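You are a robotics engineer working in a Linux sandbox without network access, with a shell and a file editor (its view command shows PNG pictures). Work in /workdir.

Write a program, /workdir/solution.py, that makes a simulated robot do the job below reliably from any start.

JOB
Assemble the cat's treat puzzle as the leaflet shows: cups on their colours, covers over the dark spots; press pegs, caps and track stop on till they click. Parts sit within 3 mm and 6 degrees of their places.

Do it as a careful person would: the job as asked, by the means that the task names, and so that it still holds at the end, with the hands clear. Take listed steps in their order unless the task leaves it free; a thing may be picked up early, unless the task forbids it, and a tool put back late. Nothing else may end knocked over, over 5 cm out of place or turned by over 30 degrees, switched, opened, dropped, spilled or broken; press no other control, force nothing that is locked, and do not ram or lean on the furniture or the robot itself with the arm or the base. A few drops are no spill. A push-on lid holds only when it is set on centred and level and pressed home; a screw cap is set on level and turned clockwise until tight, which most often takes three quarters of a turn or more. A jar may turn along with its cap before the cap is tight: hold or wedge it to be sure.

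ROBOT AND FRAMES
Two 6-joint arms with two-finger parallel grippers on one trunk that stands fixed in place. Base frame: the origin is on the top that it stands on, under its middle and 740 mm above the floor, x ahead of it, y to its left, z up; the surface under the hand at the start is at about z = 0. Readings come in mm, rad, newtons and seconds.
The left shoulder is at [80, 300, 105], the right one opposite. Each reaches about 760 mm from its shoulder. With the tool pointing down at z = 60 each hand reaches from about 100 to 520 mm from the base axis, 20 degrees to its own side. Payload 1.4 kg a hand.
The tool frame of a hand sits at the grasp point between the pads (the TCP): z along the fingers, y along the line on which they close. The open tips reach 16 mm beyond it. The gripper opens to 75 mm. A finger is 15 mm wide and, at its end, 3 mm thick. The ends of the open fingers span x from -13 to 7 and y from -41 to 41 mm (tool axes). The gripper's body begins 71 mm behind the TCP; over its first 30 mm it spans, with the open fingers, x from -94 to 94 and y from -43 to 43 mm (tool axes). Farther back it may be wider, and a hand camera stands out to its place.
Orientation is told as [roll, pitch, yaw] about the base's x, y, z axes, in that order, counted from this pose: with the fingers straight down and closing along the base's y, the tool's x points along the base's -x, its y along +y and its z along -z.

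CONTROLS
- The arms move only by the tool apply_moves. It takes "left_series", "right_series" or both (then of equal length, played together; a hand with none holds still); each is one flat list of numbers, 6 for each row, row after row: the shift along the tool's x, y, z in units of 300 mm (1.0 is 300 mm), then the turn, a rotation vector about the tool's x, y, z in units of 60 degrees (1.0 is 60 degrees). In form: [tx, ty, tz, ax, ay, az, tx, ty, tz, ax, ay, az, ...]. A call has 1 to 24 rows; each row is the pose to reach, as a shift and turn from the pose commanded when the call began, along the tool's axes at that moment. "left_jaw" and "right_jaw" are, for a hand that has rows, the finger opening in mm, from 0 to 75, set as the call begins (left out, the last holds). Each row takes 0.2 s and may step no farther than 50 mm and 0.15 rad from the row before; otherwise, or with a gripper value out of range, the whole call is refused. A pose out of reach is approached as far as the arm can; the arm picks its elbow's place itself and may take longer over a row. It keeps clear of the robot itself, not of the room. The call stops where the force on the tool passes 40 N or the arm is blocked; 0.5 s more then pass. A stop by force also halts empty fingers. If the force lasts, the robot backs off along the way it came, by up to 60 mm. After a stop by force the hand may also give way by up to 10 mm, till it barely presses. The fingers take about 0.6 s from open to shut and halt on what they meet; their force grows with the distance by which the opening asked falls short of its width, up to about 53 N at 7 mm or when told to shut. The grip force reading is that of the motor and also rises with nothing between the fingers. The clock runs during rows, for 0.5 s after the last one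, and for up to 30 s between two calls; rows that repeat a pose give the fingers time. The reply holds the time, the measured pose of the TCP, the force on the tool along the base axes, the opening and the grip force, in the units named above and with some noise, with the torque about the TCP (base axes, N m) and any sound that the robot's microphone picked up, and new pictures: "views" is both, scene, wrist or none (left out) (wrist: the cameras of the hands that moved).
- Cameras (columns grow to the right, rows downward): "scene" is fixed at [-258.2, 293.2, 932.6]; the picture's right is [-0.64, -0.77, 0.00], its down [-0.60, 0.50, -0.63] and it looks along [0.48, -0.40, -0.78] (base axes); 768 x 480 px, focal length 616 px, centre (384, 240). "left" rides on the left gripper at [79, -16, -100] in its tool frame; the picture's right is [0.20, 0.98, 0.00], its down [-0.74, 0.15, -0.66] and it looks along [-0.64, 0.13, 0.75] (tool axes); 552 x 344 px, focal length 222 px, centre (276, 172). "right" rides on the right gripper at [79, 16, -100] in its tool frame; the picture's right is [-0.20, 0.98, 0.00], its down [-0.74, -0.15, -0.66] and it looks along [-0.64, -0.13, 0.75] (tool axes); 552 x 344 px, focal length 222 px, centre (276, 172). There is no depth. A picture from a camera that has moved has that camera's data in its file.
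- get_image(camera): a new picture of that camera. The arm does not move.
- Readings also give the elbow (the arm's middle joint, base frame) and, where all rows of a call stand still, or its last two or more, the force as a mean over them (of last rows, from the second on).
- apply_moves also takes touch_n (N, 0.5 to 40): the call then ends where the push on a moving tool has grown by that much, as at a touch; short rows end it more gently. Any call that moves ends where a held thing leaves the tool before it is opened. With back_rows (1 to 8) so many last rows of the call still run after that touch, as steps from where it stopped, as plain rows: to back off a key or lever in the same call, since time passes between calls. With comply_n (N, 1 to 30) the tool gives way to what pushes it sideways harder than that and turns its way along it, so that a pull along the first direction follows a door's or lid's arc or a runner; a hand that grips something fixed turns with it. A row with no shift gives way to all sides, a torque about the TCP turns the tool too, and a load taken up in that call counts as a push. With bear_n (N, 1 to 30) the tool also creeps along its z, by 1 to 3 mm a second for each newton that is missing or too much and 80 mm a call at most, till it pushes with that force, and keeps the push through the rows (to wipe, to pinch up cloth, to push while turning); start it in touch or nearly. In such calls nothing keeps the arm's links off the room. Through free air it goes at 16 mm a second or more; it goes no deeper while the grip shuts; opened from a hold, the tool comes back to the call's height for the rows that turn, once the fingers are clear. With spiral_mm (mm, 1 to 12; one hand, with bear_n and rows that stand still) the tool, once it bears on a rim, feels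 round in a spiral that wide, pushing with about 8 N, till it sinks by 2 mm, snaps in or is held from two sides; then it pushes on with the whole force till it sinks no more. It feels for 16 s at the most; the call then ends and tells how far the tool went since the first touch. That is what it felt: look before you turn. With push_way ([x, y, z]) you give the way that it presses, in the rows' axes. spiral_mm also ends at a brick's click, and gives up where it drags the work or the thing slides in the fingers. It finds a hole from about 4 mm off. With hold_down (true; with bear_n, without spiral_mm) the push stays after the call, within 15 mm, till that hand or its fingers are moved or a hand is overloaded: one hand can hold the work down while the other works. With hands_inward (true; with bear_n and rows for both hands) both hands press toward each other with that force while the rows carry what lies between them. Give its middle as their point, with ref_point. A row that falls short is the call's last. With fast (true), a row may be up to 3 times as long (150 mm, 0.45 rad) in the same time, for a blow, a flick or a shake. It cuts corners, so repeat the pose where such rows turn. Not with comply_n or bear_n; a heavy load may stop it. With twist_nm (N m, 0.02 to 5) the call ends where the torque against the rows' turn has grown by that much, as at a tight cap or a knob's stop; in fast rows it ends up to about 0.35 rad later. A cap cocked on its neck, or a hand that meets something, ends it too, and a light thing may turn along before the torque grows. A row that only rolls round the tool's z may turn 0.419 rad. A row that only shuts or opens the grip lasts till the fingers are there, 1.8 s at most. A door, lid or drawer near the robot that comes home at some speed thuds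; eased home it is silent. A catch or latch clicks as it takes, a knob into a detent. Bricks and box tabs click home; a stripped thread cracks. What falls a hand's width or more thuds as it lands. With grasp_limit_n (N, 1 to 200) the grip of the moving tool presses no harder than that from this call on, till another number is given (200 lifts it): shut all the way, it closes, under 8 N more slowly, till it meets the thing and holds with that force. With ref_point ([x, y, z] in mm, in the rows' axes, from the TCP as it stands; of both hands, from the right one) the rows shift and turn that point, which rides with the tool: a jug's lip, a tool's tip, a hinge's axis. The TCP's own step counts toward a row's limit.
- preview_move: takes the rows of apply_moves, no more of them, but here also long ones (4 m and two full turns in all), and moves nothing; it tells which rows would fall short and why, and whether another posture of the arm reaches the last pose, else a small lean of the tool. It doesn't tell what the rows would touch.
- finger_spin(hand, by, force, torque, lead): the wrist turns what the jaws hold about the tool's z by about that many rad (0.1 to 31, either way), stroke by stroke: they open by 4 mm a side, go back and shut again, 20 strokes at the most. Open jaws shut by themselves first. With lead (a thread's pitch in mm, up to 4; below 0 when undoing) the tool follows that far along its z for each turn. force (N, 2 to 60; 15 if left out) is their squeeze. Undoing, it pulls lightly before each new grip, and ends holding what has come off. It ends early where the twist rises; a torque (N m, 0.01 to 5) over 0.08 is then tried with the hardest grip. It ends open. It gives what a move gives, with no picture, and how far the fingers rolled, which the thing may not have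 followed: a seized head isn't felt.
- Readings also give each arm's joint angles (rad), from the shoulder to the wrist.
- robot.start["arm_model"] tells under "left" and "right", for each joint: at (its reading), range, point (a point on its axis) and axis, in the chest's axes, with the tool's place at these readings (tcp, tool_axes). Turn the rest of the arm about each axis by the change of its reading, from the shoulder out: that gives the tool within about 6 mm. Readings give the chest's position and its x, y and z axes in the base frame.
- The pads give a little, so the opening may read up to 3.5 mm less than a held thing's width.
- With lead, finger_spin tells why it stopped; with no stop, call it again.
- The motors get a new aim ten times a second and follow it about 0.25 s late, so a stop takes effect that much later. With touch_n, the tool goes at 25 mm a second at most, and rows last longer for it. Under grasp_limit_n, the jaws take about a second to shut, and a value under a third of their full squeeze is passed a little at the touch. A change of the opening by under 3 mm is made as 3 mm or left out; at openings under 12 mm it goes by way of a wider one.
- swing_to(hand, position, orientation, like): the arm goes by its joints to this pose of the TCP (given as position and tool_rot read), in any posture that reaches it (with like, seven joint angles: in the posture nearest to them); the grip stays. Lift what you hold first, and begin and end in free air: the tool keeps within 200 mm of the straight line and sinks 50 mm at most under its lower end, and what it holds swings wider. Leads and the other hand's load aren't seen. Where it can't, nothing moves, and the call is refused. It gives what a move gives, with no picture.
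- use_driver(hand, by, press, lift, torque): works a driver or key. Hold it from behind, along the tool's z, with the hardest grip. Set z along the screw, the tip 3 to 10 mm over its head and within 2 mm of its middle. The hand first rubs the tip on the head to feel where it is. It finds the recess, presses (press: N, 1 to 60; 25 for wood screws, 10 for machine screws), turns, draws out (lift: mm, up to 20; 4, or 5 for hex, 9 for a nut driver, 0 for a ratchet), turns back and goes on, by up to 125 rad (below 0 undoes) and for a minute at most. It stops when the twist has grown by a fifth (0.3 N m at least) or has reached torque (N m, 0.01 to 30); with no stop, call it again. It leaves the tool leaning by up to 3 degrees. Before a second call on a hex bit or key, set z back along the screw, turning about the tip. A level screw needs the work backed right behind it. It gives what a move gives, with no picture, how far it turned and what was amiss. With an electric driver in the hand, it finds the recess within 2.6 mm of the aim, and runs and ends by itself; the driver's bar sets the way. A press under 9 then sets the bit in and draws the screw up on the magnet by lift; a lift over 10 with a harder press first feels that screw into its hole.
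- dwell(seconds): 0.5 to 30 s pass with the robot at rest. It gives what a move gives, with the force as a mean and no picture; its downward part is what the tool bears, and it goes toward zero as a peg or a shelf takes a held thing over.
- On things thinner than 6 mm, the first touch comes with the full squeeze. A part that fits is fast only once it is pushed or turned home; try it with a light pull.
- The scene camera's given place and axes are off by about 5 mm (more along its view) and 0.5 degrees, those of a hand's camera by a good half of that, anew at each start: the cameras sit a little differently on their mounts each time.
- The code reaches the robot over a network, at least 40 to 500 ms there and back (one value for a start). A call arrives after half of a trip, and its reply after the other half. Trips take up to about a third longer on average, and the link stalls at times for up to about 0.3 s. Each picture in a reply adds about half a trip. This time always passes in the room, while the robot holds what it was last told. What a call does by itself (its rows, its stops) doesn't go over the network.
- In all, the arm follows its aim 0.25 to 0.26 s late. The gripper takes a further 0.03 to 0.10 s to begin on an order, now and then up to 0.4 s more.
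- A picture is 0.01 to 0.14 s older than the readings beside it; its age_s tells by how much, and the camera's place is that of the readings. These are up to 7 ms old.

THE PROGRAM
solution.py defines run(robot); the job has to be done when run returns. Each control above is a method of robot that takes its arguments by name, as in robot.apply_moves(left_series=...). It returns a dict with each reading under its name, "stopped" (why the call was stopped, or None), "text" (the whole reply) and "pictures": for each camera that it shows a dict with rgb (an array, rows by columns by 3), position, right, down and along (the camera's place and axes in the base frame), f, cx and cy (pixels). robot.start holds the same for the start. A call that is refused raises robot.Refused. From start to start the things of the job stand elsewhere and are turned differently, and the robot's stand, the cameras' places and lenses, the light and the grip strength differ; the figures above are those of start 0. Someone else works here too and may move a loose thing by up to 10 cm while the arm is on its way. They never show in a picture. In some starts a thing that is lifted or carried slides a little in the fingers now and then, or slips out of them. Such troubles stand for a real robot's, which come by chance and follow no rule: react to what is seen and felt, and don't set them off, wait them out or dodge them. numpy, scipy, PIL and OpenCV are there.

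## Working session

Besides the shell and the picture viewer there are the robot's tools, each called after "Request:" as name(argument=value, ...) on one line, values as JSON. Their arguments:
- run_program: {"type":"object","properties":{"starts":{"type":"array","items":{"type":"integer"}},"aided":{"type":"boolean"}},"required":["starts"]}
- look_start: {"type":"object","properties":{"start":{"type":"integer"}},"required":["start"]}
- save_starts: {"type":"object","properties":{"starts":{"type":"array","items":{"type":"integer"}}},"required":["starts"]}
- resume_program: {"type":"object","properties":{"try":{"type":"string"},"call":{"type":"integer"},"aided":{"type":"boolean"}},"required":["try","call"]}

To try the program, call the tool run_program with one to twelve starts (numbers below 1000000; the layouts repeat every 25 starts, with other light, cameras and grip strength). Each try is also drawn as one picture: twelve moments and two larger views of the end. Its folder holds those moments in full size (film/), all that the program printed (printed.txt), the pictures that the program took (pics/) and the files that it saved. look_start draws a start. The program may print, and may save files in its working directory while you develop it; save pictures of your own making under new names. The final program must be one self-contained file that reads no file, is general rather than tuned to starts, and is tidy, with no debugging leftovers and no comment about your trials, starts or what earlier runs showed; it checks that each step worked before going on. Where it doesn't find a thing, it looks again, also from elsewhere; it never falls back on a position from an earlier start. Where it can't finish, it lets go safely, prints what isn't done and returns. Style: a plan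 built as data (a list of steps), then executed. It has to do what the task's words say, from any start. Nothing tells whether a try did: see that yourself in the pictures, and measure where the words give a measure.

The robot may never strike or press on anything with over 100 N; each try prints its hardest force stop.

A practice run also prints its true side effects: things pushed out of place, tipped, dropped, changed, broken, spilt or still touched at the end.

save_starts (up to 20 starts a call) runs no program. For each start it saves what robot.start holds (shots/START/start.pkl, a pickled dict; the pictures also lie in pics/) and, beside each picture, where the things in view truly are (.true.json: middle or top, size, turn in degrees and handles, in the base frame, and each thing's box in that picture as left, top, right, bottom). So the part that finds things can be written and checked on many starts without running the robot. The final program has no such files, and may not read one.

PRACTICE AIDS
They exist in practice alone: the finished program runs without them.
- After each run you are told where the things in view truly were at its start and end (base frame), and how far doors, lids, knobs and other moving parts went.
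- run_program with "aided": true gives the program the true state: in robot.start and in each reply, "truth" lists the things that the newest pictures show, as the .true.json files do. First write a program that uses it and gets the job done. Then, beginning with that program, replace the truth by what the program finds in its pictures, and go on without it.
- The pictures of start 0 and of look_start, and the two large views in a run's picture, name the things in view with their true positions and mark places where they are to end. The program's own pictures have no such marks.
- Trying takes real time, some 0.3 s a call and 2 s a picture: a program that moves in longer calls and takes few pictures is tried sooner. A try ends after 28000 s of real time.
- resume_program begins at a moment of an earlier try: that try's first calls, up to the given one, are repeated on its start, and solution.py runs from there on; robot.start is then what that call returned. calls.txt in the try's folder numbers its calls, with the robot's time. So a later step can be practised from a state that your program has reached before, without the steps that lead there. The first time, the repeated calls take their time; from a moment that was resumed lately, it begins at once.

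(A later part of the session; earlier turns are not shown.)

```bash
cd /workdir/src; cat plan.py handle.py survey.py
```

```text
from room import *

# ---------------------------------------------------------------- choosing holds, and stops on the table in between
PAD = np.array([-1.0, 0.0, 11.5])  # the point between the fingertips that goes on a part's grip point
YAWS = deg(np.arange(0, 360, 15))
LEANS = (-53, -45, -30, -15, 0, 15, 30, 37, 45)
BETWEEN = (np.arange(24)[:, None] - np.arange(24)) % 24
REGRASP = 14.0
UP, SIDE, OVER = range(3)


def hold_of(part, yaw, lean):
    """The tool's pose in the part's frame."""
    axes = tool_axes(yaw, lean)
    return pose(part.grip - axes @ PAD, axes)


def rest_of(t):
    return UP if t[2, 2] > 0.7 else OVER if t[2, 2] < -0.7 else SIDE


def turned_to(t, direction):
    """A round part's pose, turned about its axis till its y axis lies nearest to that direction."""
    x, y, _ = t[:3, :3].T @ direction
    return t @ pose(rotation=rot(2, np.arctan2(-x, y)))


class Transfer:
    """The cheapest way for a part from where it lies to its poses on the board, over free spots where it is taken anew.

    A mode is a way of resting (the part's tilt) together with a lean of the tool."""

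    def __init__(self, world, part, goals):
        self.world, self.part, self.goals = world, part, goals
        self.room = Room(world, part)
        self.balls = {hand: hand_balls(hand, part.width + 13) for hand in HANDS}
        self.tilts = {UP: (0,), SIDE: (0, 90, -90), OVER: (0, 90, -90, 180)}[rest_of(part.t)]
        self.modes = [(tilt, lean) for tilt in self.tilts for lean in LEANS]
        tilts, leans = np.array(self.modes).T
        self.rests = np.abs(tilts) // 90
        misfit = np.abs(wrap(deg((leans - tilts)[:, None] - (leans - tilts))))
        links = np.where(misfit < deg(9), misfit * 25, np.inf)
        self.turnable = np.where((self.rests[:, None] != SIDE) | (np.arange(24) == 0), 0, np.inf)
        self.spots = self.free_spots()
        costs = self.costs_at(self.spots)
        last = np.full((2, len(self.modes), 24), np.inf)
        for n, hand in enumerate(HANDS):
            for m, lean in enumerate(LEANS):
                if abs(lean) <= 30:
                    last[n, m] = self.goal_costs(hand, hold_of(part, YAWS, deg(lean)))
        last = last.reshape(2, len(self.modes), part.symmetry, -1).min(2)
        self.holding = last = np.tile(last, part.symmetry)
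        for _ in range(3):
            picks = (costs[..., None] + (self.holding + self.turnable)[:, None][..., BETWEEN]).min((0, 3))
            self.lying = REGRASP + np.stack([picks[:, self.rests == rest].min(1, initial=np.inf) for rest in range(3)], 1)
            if part.round:
                self.lying[:, ::2] = self.lying[:, ::2].min(-1, keepdims=True)
            puts = (costs[..., None] + self.lying[:, self.rests][..., BETWEEN]).min((1, 3)) + self.turnable
            self.holding = np.minimum(last, (links[..., None] + puts[:, None]).min(2))

    def free_spots(self):
        """Up to 28 places on the table, roomy ones first, spread over both arms' reach."""
        grid = np.stack(np.meshgrid(np.arange(120, 560, 20.0), self.world.gauge.x[-2] + np.arange(-540, 541, 20.0)), -1).reshape(-1, 2)
        free = cv2.distanceTransform((self.room.maps[0] == 0).astype(np.uint8), cv2.DIST_L2, 5) * Room.CELL
        space = free[tuple(np.round((grid - Room.LOW) / Room.CELL).astype(int).T)]
        reach = np.min([np.linalg.norm(grid - base, axis=1) for base in ARM_BASE.values()], 0)
        worth = np.minimum(space, 110) - 0.1 * np.abs(reach - 290)
        spots = []
        for k in np.argsort(-worth):
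            apart = all(np.linalg.norm(grid[k] - s) > 65 for s in spots)
            if space[k] > np.linalg.norm((self.part.points - self.part.grip)[:, :2], axis=1).max() + 24 and apart and len(spots) < 28:
                spots.append(grid[k])
        return np.array(spots)

    def tools_at(self, places, turn=0.0, level=0.0):
        """Tool poses for each place, mode and yaw."""
        return np.stack([self.part.resting(places[:, None], turn + YAWS + np.pi * (tilt < 0), deg(tilt), level) @ hold_of(self.part, 0, deg(lean - tilt))
                         for tilt, lean in self.modes], 1)

    def costs_at(self, places, turn=0.0, level=0.0):
        tools = self.tools_at(places, turn, level)
        costs = np.array([self.room.posture_costs(hand, tools.reshape(-1, 4, 4), self.balls[hand]) for hand in HANDS])
        return costs.reshape(2, *tools.shape[:3]) + (np.array(self.modes)[:, 1:] / 30) ** 2

    def goal_costs(self, hand, holds, turn=np.eye(4)):
        tools = [self.world.gauge.board() @ goal @ turn @ holds for goal in self.goals]
        balls = hand_balls(hand, self.part.width + 9)
        costs = np.max([self.room.posture_costs(hand, t, balls) + (np.arccos(np.clip(-t[:, 2, 2], -1, 1)) / 0.17) ** 2 for t in tools], 0)
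        return costs + (self.part.kind == "cover") * (2 * holds[..., 0, 0] ** 2 + 3 * ramp(holds[..., 0, 0], 0, 1))

    def picks(self):
        """The ways to take the part, best first: cost, hand, tool pose and the width between the fingers."""
        part, rest = self.part, rest_of(self.part.t)
        turn = np.arctan2(*part.t[1::-1, 2 if rest == SIDE else 0])
        place, level = carry(part.t, part.grip)[None], carry(part.t, part.points)[:, 2].min()
        after = self.holding + self.turnable
        after = after.min(-1, keepdims=True) if part.round and rest != SIDE else after
        costs = self.costs_at(place, turn, level)[:, 0] + after + np.where(self.rests == rest, 0, np.inf)[:, None]
        tools = self.tools_at(place, turn, level)[0]
        options = [(costs[n, m, k], HANDS[n], tools[m, k], part.width) for n, m, k in np.argwhere(np.isfinite(costs))]
        if rest == SIDE and part.round:
            leans = np.tile(LEANS, 2)
            axes = tool_axes(turn + np.repeat([-1, 1], len(LEANS)) * np.pi / 2, deg(leans))
            tools = pose(carry(part.t, (0, 0, part.length / 2)) - axes @ PAD, axes)
            for hand in HANDS:
                costs = self.room.posture_costs(hand, tools, hand_balls(hand, part.length + 13)) + (leans / 30) ** 2
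                options += [(cost + self.lying[:, SIDE].min() + 2 * REGRASP, hand, t, part.length) for cost, t in zip(costs, tools)]
        return sorted((o for o in options if np.isfinite(o[0])), key=lambda o: o[0])

    def puts(self, hand, held):
        """Where to bring a part with the pose `held` in the tool's frame, best first: cost, whether it is the goal, turn or pose."""
        part, hold = self.part, inv(held)
        turns = pose(rotation=rot(2, np.arange(part.symmetry) * 2 * np.pi / part.symmetry))
        options = [(cost, True, turn) for cost, turn in zip(self.goal_costs(hand, hold, turns), turns)]
        for tilt in self.tilts:
            for off in (0, -8, 8) if part.round else (0,):
                poses = part.resting(self.spots[:, None], YAWS + np.pi * (tilt < 0), deg(tilt + off)).reshape(-1, 4, 4)
                tools = poses @ hold
                costs = self.room.posture_costs(hand, tools, self.balls[hand]) + self.lying[:, abs(tilt) // 90].ravel() + abs(off) / 2
                costs += np.linalg.norm(tools[:, :2, 3] - self.world.arms[hand].tool[:2, 3], axis=1) / 250
                options += [(costs[k], False, poses[k]) for k in np.argsort(costs)[:6]]
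        return sorted((o for o in options if np.isfinite(o[0])), key=lambda o: o[0])
from plan import *

# ---------------------------------------------------------------- taking, carrying and setting down
RISE = np.array([0.0, 0.0, 40.0])
UPWARD = np.array([0.0, 0.0, 1.0])
TIPS = np.array([(6.2, 16.0), (-7.3, 16.0)])  # x and z of a fingertip's corners


class Trouble(Exception):
    """Something did not go as planned; the step is begun anew from what is seen then."""


class Hands:
    """Moves of the two arms, one at a time, and the part that is in hand with its pose `held` in the tool's frame."""

    def __init__(self, world):
        self.world, self.gauge = world, world.gauge
        self.arm = self.part = self.held = self.doubt = self.width = None

    def held_bodies(self):
        return [carry(self.held, s.points) for s in self.part.shapes] if self.part else []

    def look(self):
        return self.world.picture(self.arm, self.held_bodies())

    def use(self, hand, room):
        if self.arm is not None and self.arm.hand != hand:
            self.travel(PARKED, room, look=False)
        self.arm = self.world.arms[hand]

    def travel(self, goal, room, jaw=None, look=True):
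        """Go to these joint angles by a clear way."""
        arm = self.arm
        if not arm.synced:
            arm.sync()
        path = room.route(arm.hand, arm.q, goal, hand_balls(arm.hand, max(arm.opening, jaw or 0), self.held_bodies()))
        if path is None:
            raise Trouble("no clear way")
        arm.follow(path, rest=int(look), look=look, jaw=jaw)
        self.check_hold()
        if arm.halted:
            raise Trouble("the arm was stopped on its way")

    def go(self, tool, room, jaw=None):
        goal = self.gauge.joints(self.arm.hand, tool)
        if joint_margin(goal) < 0.01:
            raise Trouble("out of reach")
        self.travel(goal, room, jaw)

    def slide(self, tool, speed=14, look=False, **options):
        """Go straight to a tool pose, as far as the joints allow."""
        path = self.arm.line(tool)
        path = path[:np.r_[joint_margin(path) > 0.005, False].argmin()]
        if len(path):
            self.arm.follow(path, speed, rest=int(look), look=look, **options)
        self.check_hold()

    def check_hold(self):
        if self.part and self.arm.opening < self.width / 2:
            self.part.t, self.part.lost = self.arm.tool @ self.held, True
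            self.part = None
            raise Trouble("the part slipped out")

    def touch_down(self, tool, point):
        """Come down past a tool pose till something stops the hand; gives the height above that pose, or None."""
        for depth in (4.5, 9, 14):
            self.arm.nudge(shifted(tool, -depth * UPWARD), point, rows=4, free=False)
            height = -self.arm.miss(tool, point)[2]
            if height > 2.3 - depth:
                return height
        return None

    def feel_table(self, tool):
        """Set the open fingertips on the table at this tool pose, to learn its true height."""
        arm = self.arm
        tips = np.array([(x, side * (arm.opening / 2 + 1), z) for x, z in TIPS for side in (-1, 1)])
        level = shifted(tool, -carry(tool, tips)[:, 2].min() * UPWARD)
        self.slide(shifted(level, 4 * UPWARD))
        self.touch_down(level, PAD)
        stance, tip = arm.stance(), pose(tips[carry(arm.tool, tips)[:, 2].argmin()])
        height = (arm.tool @ tip)[2, 3]
        dbg("table at %.1f" % height)  #D
        if abs(height) > 5:
            raise Trouble("the table is not where it should be")
        self.gauge.learn_place(lambda x: stance.tool(x) @ tip, UPWARD[None], -0.2, 0.4)

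    def grasp(self, part, hold, width, picture):
        """Come down on a part that the picture shows, shut the fingers and lift it. `hold` is the tool's pose on it."""
        arm = self.arm
        if part.kind in ("peg", "stop", "cap") and part.middle()[2] < BOARD_TOP:
            self.feel_table(part.t @ hold)
            part.t = self.world.sight_part(picture, part, part.t, (3, 3, 0.1), (0.003, 0.003, 0.05)).pose
        self.slide(part.t @ hold, 10)
        tool = part.t @ hold
        if arm.halted or arm.settle(tool, PAD, within=1.5, tries=2) > 4:
            raise Trouble("the hand did not get down to the part")
        arm.stay(3, jaw=0, grasp_limit_n=part.squeeze)
        held, self.width = inv(arm.tool) @ part.t, arm.opening
        dbg("grasp", (inv(tool) @ arm.tool)[:3, 3], "opening", arm.opening)  #D
        if not width - 5 < arm.opening < width + 3:
            arm.stay(3, jaw=width + 15)
            raise Trouble("the fingers did not close on the part")
        if part.round and width == part.width:
            held = turned_to(held, (0, 1, 0))
            held = held @ pose(part.grip, rot(0, -np.arcsin(-held[1, 2]))) @ pose(-part.grip)
        held[1, 3] -= carry(held, part.grip if width == part.width else (0, 0, part.length / 2))[1]
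        self.part, self.held, part.mounted = part, held, False
        self.doubt = in_own_axes(held, (1.2, 0.4, 0.6), (0.01, 0.02, 0.03))
        self.slide(shifted(tool, RISE), look=True)
        self.sight_held(self.look(), fresh=True)

    def sight_held(self, picture, fresh=False):
        """Refine the pose of the part in hand if it has just been taken; find it again if it has slid."""
        shapes, tool = self.part.shapes, inv(self.gauge.mount(self.arm.hand))
        guess = tool @ self.held
        fit = fit_outline(picture, shapes, guess, self.doubt, (4, 3, 2, 2), None, picture.gripper)
        loose = in_own_axes(self.held, (3, 0.4, 3), (0.02, 0.12, 0.06))
        start = slide_onto_edges(picture, shapes, guess, 14, picture.gripper, deg([-12, -6, 0, 6, 12]))
        other = fit_outline(picture, shapes, guess, loose, (5, 3, 2, 2), start, picture.gripper)
        apart = np.abs(picture.project(carry(other.t, self.part.points)) - picture.project(carry(fit.t, self.part.points))).mean()
        slid = other.agree > 1.2 * fit.agree + 6 and other.share > 0.45 and apart > 0.7
        dbg_held(self, picture, fit, other, apart, slid)  #D
        if slid or fresh:
            fit = other if slid else fit
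            self.held, self.doubt = inv(tool) @ fit.t, fit.cov

    def learn_height(self, point, above):
        """Take in a touch: this point of the part lies lower in the hand than was thought, by `above`."""
        axes = (self.arm.tool @ self.held)[:3, :3]
        h = np.r_[axes[2], np.cross(point, axes[2])]
        gain = self.doubt @ h / (h @ self.doubt @ h + 0.8 ** 2)
        self.held, self.doubt = self.held @ twist(-above * gain), self.doubt - np.outer(gain, h @ self.doubt)

    def release(self, clear=13):
        """Let go of the part where it is, and rise."""
        arm, part = self.arm, self.part
        part.t, self.part = arm.tool @ self.held, None
        arm.stay(2, jaw=self.width + clear + 2)
        self.slide(shifted(arm.tool, RISE), look=True)

    def set_down(self, t, room):
        """Put the part in hand on the table at the pose t."""
        part = self.part
        self.go(shifted(t @ inv(self.held), RISE * 0.7), room)
        self.sight_held(self.look())
        tool = t @ inv(self.held)
        self.slide(shifted(tool, 3 * UPWARD), 10)
        height = self.touch_down(tool, PAD)
        dbg("down at", height)  #D
        if height is None or height > 6:
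            raise Trouble("the place is not free")
        self.release()
        rest = rest_of(part.t)
        tilt = rest_of(part.t) * 90 + 4 * (rest == SIDE and part.kind == "peg")
        part.t = part.resting(carry(part.t, part.grip), np.arctan2(*part.t[1::-1, 2 if rest == SIDE else 0]) + np.pi * (rest == OVER), deg(tilt))
from handle import *

# ---------------------------------------------------------------- looking round
LANDMARKS = np.array([(*place, 0) for place in [*WELLS.values(), *POSTS, STOP_HOLE, PINS[0], (-170, TRACK), (-83, TRACK), (145, -70)]])


class Survey:
    """Views of the table from the hands' cameras, and how often each patch of it has been seen."""

    def __init__(self, hands):
        self.hands, self.world, self.gauge = hands, hands.world, hands.gauge
        self.views = []
        self.random = np.random.default_rng(0)

    def lay_out(self):
        """The patches of the table where a loose part may lie."""
        cells = block(np.arange(0, 700, 30.0), self.gauge.x[-2] + np.arange(-630, 631, 30.0), (10,))
        self.cells = cells[Room(self.world).height(cells, 0) < 45]
        self.seen = np.zeros(len(self.cells))

    def in_sight(self, hand, cameras, points):
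        """From 0 to 1 for each camera pose and point: how well the point shows there."""
        lens = Picture(self.world.robot.start["pictures"][hand])
        mask = self.world.gripper_mask(lens, hand, 75)
        seen_at = carry(inv(cameras), points)
        pixels, far = lens.project(seen_at), np.linalg.norm(seen_at, axis=-1)
        steep = (cameras[:, None, 2, 3] - points[:, 2]) / far
        return lens.inside(pixels, 14) * (lens.at(mask, pixels) == 0) * (seen_at[..., 2] > 0) * ramp(far, 560, 380) * ramp(steep, 0.35, 0.65)

    def stands(self, hand, room):
        """Postures from which a hand's camera looks down on the table."""
        q = self.random.uniform((-2.0, -0.7, 0.7, -0.4, -0.7, -1.95), (2.0, 1.2, 2.6, 1.43, 0.7, 1.95), (16000, 6))
        tools, mount = self.gauge.tool(hand, q), self.gauge.mount(hand)
        q = q[(tools[:, 2, 3] > 95) & (tools[:, 2, 3] < 280) & (tools[:, 2, :3] @ mount[:3, 2] < -0.55) & (tools[:, 2, 2] < -0.6)]
        below, nearby, gap = room.clearance(hand, q, hand_balls(hand, 75))
        q = q[(below > 15) & (nearby > 5) & (gap > 35)]
        return q, self.gauge.tool(hand, q) @ mount

    def view(self, q, room, reach=0):
        hands = self.hands
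        hands.travel(q, room, jaw=75)
        picture = hands.look()
        fit = self.world.sight_board(picture, reach)
        self.views.append(picture)
        self.seen += self.in_sight(hands.arm.hand, picture.stance.camera()[None], self.cells)[0]
        return picture, fit

    def calibrate(self, hand, room):
        """Look at the board from postures that differ as much as they can."""
        self.hands.use(hand, room)
        q, cameras = self.stands(hand, room)
        shows = self.in_sight(hand, cameras, carry(self.gauge.board(), LANDMARKS)).mean(1)
        covers = self.in_sight(hand, cameras, self.cells)
        novelty, good = np.full(len(q), 1.0), 0
        for _ in range(12):
            worth = ramp(shows / shows.max(), 0.15, 0.75) * novelty * (1 + covers @ 0.3 ** self.seen / 150) if good > 1 else shows * np.minimum(novelty, 0.6)
            k = worth.argmax()
            novelty = np.minimum(novelty if good else 9, np.linalg.norm((q - q[k]) * (1, 1.5, 1, 1, 1, 0.5), axis=1))
            picture, fit = self.view(q[k], room, np.inf if good < 1 else 0 if fit.trusted else 15)
            dbg(hand, "cal", fit.agree, fit.seen)  #D
            good += fit.trusted
            if good <= 2:
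                self.world.sight_fingers(self.hands.arm, picture)
            if good == 6:
                return
        raise Trouble("the board was not seen well enough")

    def sweep(self, hand, room, wanted, least):
        """Take the view that shows most of the wanted patches, if it shows enough of them."""
        q, cameras = self.stands(hand, room)
        worth = self.in_sight(hand, cameras, self.cells) @ wanted
        if worth.max() < least:
            return None
        self.hands.use(hand, room)
        return self.view(q[worth.argmax()], room)[0]

    def find_board(self):
        """A first fix from the scene camera; the leaflet may stand anywhere behind the board."""
        scene = Picture(self.world.robot.start["pictures"]["scene"])
        yaw = match_board(scene, scene.place, deg(np.arange(0, 360, 8)))[3]
        self.gauge.set_board(*match_board(scene, scene.place, yaw + deg(np.arange(-6, 7, 2)))[1:])
        self.lay_out()
        self.world.leaflet = [pose((505, self.gauge.x[-2] + side, 0)) for side in (-130, 130)]

    def find_leaflet(self, room):
        sheet = carry(pose((545, self.gauge.x[-2], 0), rot(1, deg(28))), block((0,), (-180, -60, 60, 180), (30, 110, 190)))

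        def shows(picture):
            seen_at = carry(inv(picture.stance.camera()), sheet)
            pixels = picture.project(seen_at)
            return (picture.inside(pixels) & (picture.at(picture.hidden, pixels) == 0) & (seen_at[:, 2] > 50)).sum()

        q, cameras = self.stands(self.hands.arm.hand, room)
        seen_at = carry(inv(cameras), sheet)
        self.view(q[(self.views[-1].inside(self.views[-1].project(seen_at), 10) & (seen_at[..., 1] < 0)).sum(1).argmax()], room)
        self.hands.travel(PARKED, room, look=False)
        scene = Picture(self.world.robot.get_image(camera="scene")["pictures"]["scene"])
        views = [(p, p.stance.camera()) for p in sorted(self.views, key=shows)[-3:]] + [(scene, scene.place)]
        leaflet, match = match_leaflet(views, self.gauge.x[-2])
        dbg("leaflet", leaflet[:2, 3], match)  #D
        if match > 0.35:
            self.world.leaflet = [leaflet]

    def take_stock(self, counts):
        """Calibrate both arms on the board, look over the whole table and list the parts, `counts` of each colour."""
        self.find_board()
        room = Room(self.world, floor=55)
        hands = sorted(HANDS, key=lambda hand: -abs(ARM_BASE[hand][1] - self.gauge.x[-2]))
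        self.hands.use(hands[1], room)
        for hand in hands:
            self.calibrate(hand, room)
            for _ in range(5):
                if self.sweep(hand, room, ramp(self.seen, 1.4, 0.3), 14) is None:
                    break
        self.find_leaflet(room)
        sightings = [part for picture in self.views for part in spot(self.world, picture, counts)]
        for colour, count in counts.items():
            self.world.parts += [p for p in tally(sightings, colour, self.world.parts)[:count] if p.worth > 0.3 or p.kind == "cup"]
        dbg_stock(self)  #D
        self.views.clear()

    def search(self, colour, near, refuted):
        """Look for a part that is not where it should be: round that place first, then everywhere."""
        world, room = self.world, Room(self.world, floor=55)
        self.lay_out()
        pictures, sightings = [self.hands.look()], []
        others = [p for p in world.loose() if not p.lost]
        for radius, enough in ((150, 0.8), (150, 1.8), (2000, 0.8), (2000, 1.8)):
            for hand in sorted(HANDS, key=lambda hand: hand != self.hands.arm.hand):
                for _ in range(6):
                    sightings += [p for picture in pictures for p in spot(world, picture, [colour], fallen=True)]
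                    found = [p for p in tally(sightings, colour, others) if all(np.linalg.norm(p.middle() - place) > 12 for place in refuted)]
                    dbg("search", colour, [(p.middle().round(), round(p.worth, 2)) for p in found[:3]])  #D
                    if found and found[0].worth > (0.7 if enough < 1 else 0.35):
                        return found[0]
                    wanted = (self.seen < enough) * (np.linalg.norm((self.cells - near)[:, :2], axis=1) < radius)
                    picture = self.sweep(hand, room, wanted, 5)
                    pictures = [picture] if picture else []
                    self.views.clear()
                    if not pictures:
                        break
        return None
```

```bash
cd /workdir/src; cat fitting.py job.py debug.py
```

```text
from survey import *

# ---------------------------------------------------------------- putting a part into its place on the board
ORIGIN = np.zeros(3)


class Fitter:
    """Ways to mount the part in hand. Each takes the part's goal, a pose in the board's frame."""

    def __init__(self, hands):
        self.hands, self.world, self.gauge = hands, hands.world, hands.gauge

    def place(self, goal):
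        """Where the part is, from its goal along the board's axes."""
        return (inv(self.gauge.board()) @ self.hands.arm.tool @ self.hands.held - goal)[:3, 3]

    def tool_for(self, goal, offset):
        return self.gauge.board() @ shifted(goal, offset) @ inv(self.hands.held)

    def look(self):
        """See anew where the board lies and how the part sits in the fingers."""
        picture = self.hands.look()
        if self.hands.part:
            self.hands.sight_held(picture)
        for doubt, reach in ((0.5, 0), (6, 20), (50, np.inf)):
            self.gauge.loosen_board(doubt)
            fit = self.world.sight_board(picture, reach)
            dbg_board(self, picture, fit, reach)  #D
            if fit.trusted:
                return picture
        raise Trouble("the board is not in sight")

    def hover(self, goal, offset, room):
        for _ in range(2):
            self.hands.go(self.tool_for(goal, offset), room)
            self.look()
            if np.linalg.norm(self.place(goal) - offset) < 12:
                break

    def find_way_in(self, goal, mouth, catch):
        """Try the likeliest spots till the part sinks in. It meets the board `mouth` above its goal, and goes in from `catch` off."""
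        hands, arm = self.hands, self.hands.arm
        spots = block(*[np.arange(-5, 5.1, 0.25)] * 2, (0,))
        apart = np.linalg.norm(spots[:, None] - spots, axis=-1)
        odds = np.exp(-np.linalg.norm(spots, axis=1) / 0.7)
        for attempt in range(12):
            spot = spots[(ramp(apart, catch + 0.6, catch - 0.6) @ odds).argmax()]
            if attempt == 0 or not 1 < self.place(goal)[2] - mouth < 6:
                hands.slide(self.tool_for(goal, spot + (0, 0, mouth + 3.5)), 10, look=True)
            self.look()
            if self.place(goal)[2] < mouth + 1.2 or np.linalg.norm(self.place(goal)[:2] - spot[:2]) > 5:
                hands.slide(self.tool_for(goal, spot + (0, 0, mouth + 3.5)), 10)
            point = hands.held[:3, 3]
            arm.trim(point, carry(self.gauge.board(), goal[:3, 3] + spot + (0, 0, mouth - 0.5)))
            dbg("aimed", spot[:2], self.place(goal))  #D
            arm.dip(point, self.place(goal)[2] - mouth + 6.5)
            hands.check_hold()
            if -4 < self.place(goal)[2] - mouth < -1.2:
                arm.dip(point, 5)
            at = self.place(goal)
            dbg("dipped", at, dbg_true(self))  #D
            if at[2] < mouth - 2.8 or arm.clicks:
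                return
            hands.learn_height(ORIGIN, at[2] - mouth + 0.5)
            odds *= 1 - 0.8 * ramp(np.linalg.norm((spots - self.place(goal))[:, :2], axis=1), catch + 0.6, catch - 0.6)
            arm.dip(point, -3.5, look=True)
        raise Trouble("the part found no way in")

    def press(self, goal):
        """Push straight down, harder and harder, till the part clicks."""
        arm = self.hands.arm
        give = jacobian(arm.hand, arm.q, self.hands.held[:3, 3])[2] / STIFFNESS
        rest, force = arm.centred(), 0
        for stronger in (12, 18, 24, 29, 34, 39, 44):
            if arm.clicks or arm.halted:
                break
            arm.send(rest - give * np.linspace(force, stronger, 3)[1:, None], free=False)
            force = stronger
            dbg("press", force, self.place(goal), arm.reply[arm.hand + "_ft_force"], arm.clicks, arm.reply["stopped"] or "")  #D
        if not arm.halted:
            arm.send(rest - give * np.array([[force / 2], [0]]), free=False)
        if not arm.clicks:
            raise Trouble("the part did not click")

    def snap_on(self, goal, room, mouth, catch):
        self.hover(goal, (0, 0, mouth + 18), room)
        self.find_way_in(goal, mouth, catch)
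        self.press(goal)

    def drop_in(self, goal, room, mouth, catch, lead=0):
        """Lower the part into a loose fit; a thinner pin may lead the way, from `lead` above the mouth."""
        self.hover(goal, (0, 0, mouth + lead + 15), room)
        if lead:
            self.hands.slide(self.tool_for(goal, (0, 0, mouth + lead + 3)), 10)
        self.find_way_in(goal, mouth, catch)
        for below in (2.5, 5):
            self.hands.slide(self.tool_for(goal, (0, 0, -below)), 6, free=False)
            dbg("lowered", self.place(goal), dbg_true(self))  #D
            if self.place(goal)[2] < 2:
                return
        raise Trouble("the part did not go all the way in")

    def slide_in(self, goal, room, entry):
        """Set the part on the board at `entry` along the track, and push it from there to its goal."""
        hands = self.hands
        start, mouth = entry - goal[0, 3], TRACK_MOUTH - goal[0, 3]
        self.hover(goal, (start, 0, 22), room)
        hands.slide(self.tool_for(goal, (start, 0, 3)), 10)
        height = hands.touch_down(self.tool_for(goal, (start, 0, 0)), hands.held[:3, 3])
        dbg("slider down", height)  #D
        if height is None:
            raise Trouble("the board was not felt")
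        hands.learn_height(ORIGIN, height + 0.3)
        for side in (0, 0, 1.2, -1.2, 0, 2.2, -2.2, 0):
            hands.slide(self.tool_for(goal, (mouth + 4, side, -0.5)), 6, look=True, free=False)
            self.look()
            if abs(self.place(goal)[1] - side) > 0.9:
                hands.arm.nudge(self.tool_for(goal, (mouth + 4, side, -0.5)), hands.held[:3, 3], free=False)
            dbg("at mouth", side, self.place(goal) - (mouth, 0, 0))  #D
            hands.slide(self.tool_for(goal, (mouth - 9, side, -0.8)), 5, free=False)
            dbg("entered", self.place(goal) - (mouth, 0, 0), dbg_true(self))  #D
            if self.place(goal)[0] < mouth - 4:
                return self.slide_along(goal)
        raise Trouble("the slider found no way in")

    def slide_along(self, goal):
        """Push a slider along the track to its goal in short strokes, easing off where it sticks."""
        stuck = 0
        for _ in range(24):
            along = self.place(goal)[0]
            if abs(along) < 0.9 or stuck > 3:
                break
            aim = along - np.clip(along, -20, 20)
            self.hands.slide(self.tool_for(goal, (aim, 0, 0)), 7, look=abs(aim) < 20, free=False)
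            dbg("slid", aim, self.place(goal))  #D
            if abs(self.place(goal)[0] - aim) > 7:
                stuck += 1
                self.hands.slide(self.tool_for(goal, (self.place(goal)[0] + 3 * np.sign(along), 0, 0.5)), 5, look=True, free=False)
                self.look()
            elif abs(aim) < 20:
                self.look()
                stuck += 0.6 * (abs(along) < 3)
        if abs(self.place(goal)[0]) > 2.5:
            raise Trouble("the slider sticks")
from fitting import *

# ---------------------------------------------------------------- the job
SNAP_PEG = (Fitter.snap_on, dict(mouth=7.8, catch=1.3))
PLAN = (  # in the leaflet's order: name, colour, place on the board, the way to mount it and its measures
    [("slider", "teal", (u, TRACK, 0), Fitter.slide_in, dict(entry=29)) for u in (-127.7, -83, -38.3)]
    + [("track stop", "black", (*STOP_HOLE, -10), Fitter.snap_on, dict(mouth=10, catch=1.3))]
    + [("cover", "purple", (*post, 0), Fitter.drop_in, dict(mouth=7.7, catch=1.0, lead=8.8)) for post in POSTS]
    + [("cap", "white", (*post, 9), Fitter.snap_on, dict(mouth=7.5, catch=1.3)) for post in POSTS]
    + [("peg", "orange", (*pin, 0), Fitter.snap_on, dict(mouth=7.8, catch=1.3)) for pin in PINS]
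    + [(colour + " cup", colour, (*well, -18), Fitter.drop_in, dict(mouth=18, catch=1.3)) for colour, well in WELLS.items()])


class Job:
    def __init__(self, robot):
        self.world = World(robot)
        self.hands = Hands(self.world)
        self.survey, self.fitter = Survey(self.hands), Fitter(self.hands)
        self.refuted = []

    def choose(self, colour):
        """A loose part of this colour; one that has got lost is searched for first."""
        parts = self.world.loose(colour)
        lost = [p for p in parts if p.lost]
        if lost or not parts:
            found = self.survey.search(colour, lost[0].middle() if lost else self.world.gauge.board()[:3, 3], self.refuted)
            self.world.parts = [p for p in self.world.parts if p not in lost[:1]] + [found] * bool(found)
            if found is None:
                raise Trouble("no such part was found")
            return found
        return min(parts, key=lambda p: (rest_of(p.t) != UP, np.linalg.norm(p.middle() - self.hands.arm.tool[:3, 3])))

    def recognise(self, part, picture):
        """Fit the part in a close view, either way round if it lies on its side; False if it is not there."""
        guesses = [part.t]
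        if part.kind == "peg" and rest_of(part.t) == SIDE:
            middle = part.middle() * (1, 1, 0)
            guesses.append(pose(middle, rot(2, np.pi)) @ pose(-middle) @ part.t)
        fits = [self.world.sight_part(picture, part, t, (8, 8, 0.2), (0.003, 0.003, 0.2), 22) for t in guesses]
        fit = max(fits, key=lambda f: f.agree)
        dbg_part(self, picture, part, fits)  #D
        if fit.share < 0.45 or fit.agree < 20:
            self.refuted.append(part.middle())
            part.lost = True
            return False
        part.t = turned_to(fit.pose, part.t[:3, 1]) if part.round and rest_of(part.t) != SIDE else fit.pose
        return True

    def take(self, part, transfer):
        """Look at the part from close by, and pick it up in the way that suits its goal."""
        hands, room = self.hands, Room(self.world)
        for _ in range(3):
            picks = transfer.picks()
            if not picks:
                raise Trouble("the part is out of reach")
            cost, hand, tool, width = min(picks, key=lambda o: o[0] + 1.5 * (o[1] != hands.arm.hand))
            hold = inv(part.t) @ tool
            dbg("take", hand, "cost %.1f" % cost, "lean %.0f" % np.degrees(np.arcsin(tool[2, 0])), part.middle(), rest_of(part.t))  #D
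            hands.use(hand, room)
            hands.go(shifted(tool, RISE), room, width + 15)
            picture = hands.look()
            if not self.recognise(part, picture):
                raise Trouble("the part is not where it was")
            change = untwist(inv(tool) @ part.t @ hold)
            if np.linalg.norm(change[:3]) < 14 and np.linalg.norm(change[3:]) < 0.25:
                if np.linalg.norm(change[:3]) > 4 or np.linalg.norm(change[3:]) > 0.1:
                    hands.slide(shifted(part.t @ hold, RISE * 0.8))
                return hands.grasp(part, hold, width, picture)
        raise Trouble("the part's pose stays unclear")

    def fetch(self, colour, goals):
        """Get a part into a hold from which it can be mounted, standing it up or handing it over by way of the table."""
        hands = self.hands
        part = hands.part or self.choose(colour)
        transfer = Transfer(self.world, part, goals)
        for _ in range(8):
            if not hands.part:
                self.take(part, transfer)
            puts = transfer.puts(hands.arm.hand, hands.held)
            if not puts:
                raise Trouble("there is no place for the part")
            _, final, t = puts[0]
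            if final:
                return part, t, transfer.room
            hands.set_down(t, transfer.room)
        raise Trouble("no good hold was found")

    def mount(self, colour, place, way, measures):
        goal = pose(place)
        goals = [goal] + [pose((measures["entry"], *place[1:]))] if "entry" in measures else [goal]
        part, turn, room = self.fetch(colour, goals)
        self.hands.arm.clicks = 0
        way(self.fitter, goal @ turn, room, **measures)
        self.hands.release(9)
        part.t, part.mounted = goal @ turn, True
        self.refuted.clear()
        picture = self.fitter.look()
        fit = self.world.sight_part(picture, part, self.world.gauge.board() @ part.t, (2, 2, 0.5), (0.01, 0.01, 0.05), 6)
        dbg_done(self, picture, part, fit)  #D

    def recover(self):
        """Get the hand clear after a trouble."""
        hands = self.hands
        if not hands.part:
            hands.arm.stay(2, jaw=max(hands.arm.opening, 25))
        try:
            hands.slide(shifted(hands.arm.tool, UPWARD * np.clip(110 - hands.arm.tool[2, 3], 5, 45)), look=True)
        except Trouble:
            pass

    def do(self, name, *step):
        for _ in range(5):
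            try:
                dbg("=====", name)  #D
                self.mount(*step)
                return True
            except Trouble as trouble:
                print(f"{name}: {trouble}")
                dbg("TROUBLE", trouble)  #D
                self.recover()
        return False


def run(robot):
    robot = dbg_wrap(robot)  #D
    job = Job(robot)
    colours = [step[1] for step in PLAN]
    job.survey.take_stock({colour: colours.count(colour) for colour in (*WELLS, "teal", "purple", "orange", "black", "white")})
    for step in dbg_plan(PLAN):
        if not job.do(*step):
            print("not done:", step[0])
            if job.hands.part:
                job.hands.release()
    job.hands.travel(PARKED, Room(job.world), look=False)
"""development only"""
import sys,time,pickle,os,numpy as np
np.set_printoptions(precision=1,suppress=True,linewidth=200)
class _S: robot=None; f=None; n=0; only=None; pics=True
def dbg(*a):
    if _S.robot is None: return
    if _S.f is None: _S.f=open('dbg.txt','w',buffering=1)
    print('%d'%_S.robot.n,*[round(float(x),1) if isinstance(x,(float,np.floating)) else x for x in a],file=_S.f)
class _Log:
    def __init__(s,r): s._r=r; s.start=r.start; s.Refused=r.Refused; s.n=0; s.truth=r.start.get('truth'); s.out=open('calls.pkl','wb'); s.clock=0
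    def __getattr__(s,name):
        f=getattr(s._r,name)
        def g(**k):
            try: o=f(**k)
            except s.Refused as e: dbg('REFUSED',name,e); raise
            s.n+=1; s.clock=o.get('clock',s.clock)
            if o.get('pictures'): s.truth=o.get('truth')
            pickle.dump(dict(n=s.n,name=name,args=k,o={a:b for a,b in o.items() if a not in('pictures',)}),s.out); s.out.flush()
            extra=' / '.join(l for l in o.get('text','').split('\n') if not l.startswith(('clock','left_','right_','chest','picture','left:','right:','scene:')) and l.strip())
            if o.get('stopped') or 'heard' in extra or 'out of reach' in extra: dbg('   !!',o.get('stopped') or '',extra[:200])
            return o
        return g
def dbg_wrap(r): _S.robot=_Log(r); return _S.robot
def dbg_plan(P): return [s for k,s in enumerate(P) if _S.only is None or k in _S.only]
def _shot(pic,items,tag):
    if not _S.pics or _S.robot is None: return
    import cv2; from see import outline,carry
    im=cv2.resize((pic.rgb*255).astype(np.uint8),None,fx=2,fy=2,interpolation=cv2.INTER_CUBIC)
    for S,t,hid in items:
        pts,n,o=outline(pic,S,t,hid)
        for p in pic.project(carry(t,pts)): cv2.circle(im,tuple(np.round((p+.5)*2-.5).astype(int).tolist()),0,(255,0,255),-1)
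    os.makedirs('o',exist_ok=True); cv2.imwrite('o/%04d_%s.jpg'%(_S.robot.n,tag),im[::-1,::-1,::-1],[cv2.IMWRITE_JPEG_QUALITY,92])
def _keep(pic,tag,**k):
    if not _S.pics or _S.robot is None: return
    os.makedirs('k',exist_ok=True); st=pic.stance
    pickle.dump(dict(rgb=(pic.rgb*255).round().astype(np.uint8),f=pic.f,centre=pic.centre,gripper=np.packbits(pic.gripper>0),camera=st.camera(),mount=st.gauge.mount(st.hand),board=st.gauge.board(),truth=_S.robot.truth,**k),open('k/%04d_%s.pkl'%(_S.robot.n,tag),'wb'))
def _near(kind,c):
    T=[t for t in _S.robot.truth or [] if kind in t['name']]
    return min(T,key=lambda t:np.linalg.norm(np.array(t['centre'])-c)) if T else None
def _centre(part,t):
    from kin import carry
    return carry(t,(23*(part.kind=='cover'),0,part.length/2))
def dbg_true(F): return ''
def dbg_held(H,pic,fit,other,apart,slid):
    from see import untwist,inv,fit_outline
    g=inv(H.gauge.mount(H.arm.hand))@H.held; d=untwist(inv(g)@fit.t); e=untwist(inv(g)@other.t); R=H.held[:3,:3]
    dbg('held %d/%d'%(fit.agree,fit.seen),R@d[:3],np.degrees(R@d[3:]),'| %d/%d'%(other.agree,other.seen),R@e[:3],np.degrees(R@e[3:]),'SLID' if slid else '')
    _S.item=(H.part.shapes,other.t if slid else fit.t,pic.gripper); _shot(pic,[_S.item],'held'); _keep(pic,'held',kind=H.part.kind,colour=H.part.colour,guess=g,doubt=H.doubt)
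def dbg_board(F,pic,fit,reach):
    from find import BOARD
    dbg('board %d/%d'%(fit.agree,fit.seen),reach or '',F.gauge.x[-3:]*(1,1,57.3))
    if F.hands.part or not fit.trusted: _shot(pic,[(BOARD,fit.t,pic.hidden)]+[_S.item]*bool(F.hands.part),'held')
def dbg_part(J,pic,part,fits):
    f=max(fits,key=lambda f:f.agree); c=_centre(part,f.pose); t=_near(part.kind,c) if _S.robot else None
    dbg('part',['%d/%d'%(f.agree,f.seen) for f in fits],(f.pose-part.t)[:3,3],'axis %.0f'%np.degrees(np.arctan2(*f.pose[1::-1,2 if abs(f.pose[2,2])<.7 else 0])),('true',c-t['centre'],t['yaw'],t['tilt']) if t else '')
    _shot(pic,[(part.shapes,f.t,pic.gripper)],'part'); _keep(pic,'part',kind=part.kind,colour=part.colour,guess=part.t,t=f.t)
def dbg_done(J,pic,part,fit):
    from see import inv,carry,pose,rot; from find import BOARD
    B=J.world.gauge.board(); c=_centre(part,B@part.t); t=_near(part.kind,c); b=_near('board',c); tr=''
    if t and b: tr=('true',carry(inv(pose((*b['centre'][:2],30),rot(2,np.radians(b['yaw'])))),t['centre'])-_centre(part,part.t),t['tilt'],t['yaw']-b['yaw'])
    dbg('DONE %d/%d'%(fit.agree,fit.seen),(inv(B)@fit.pose-part.t)[:3,3],tr,'clock %.0f cpu %.0f'%(_S.robot.clock,time.process_time()))
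    _shot(pic,[(part.shapes,fit.t,pic.gripper),(BOARD,inv(pic.stance.camera())@B,pic.hidden)],'done'); _keep(pic,'done',kind=part.kind,colour=part.colour,guess=B@part.t)
def dbg_stock(S):
    dbg('stock',' '.join('%s(%.0f,%.0f)%.1f'%(p.colour[:3],*p.middle()[:2],p.worth) for p in S.world.parts),len(S.views),'views clock %.0f cpu %.0f'%(_S.robot.clock,time.process_time()))
```

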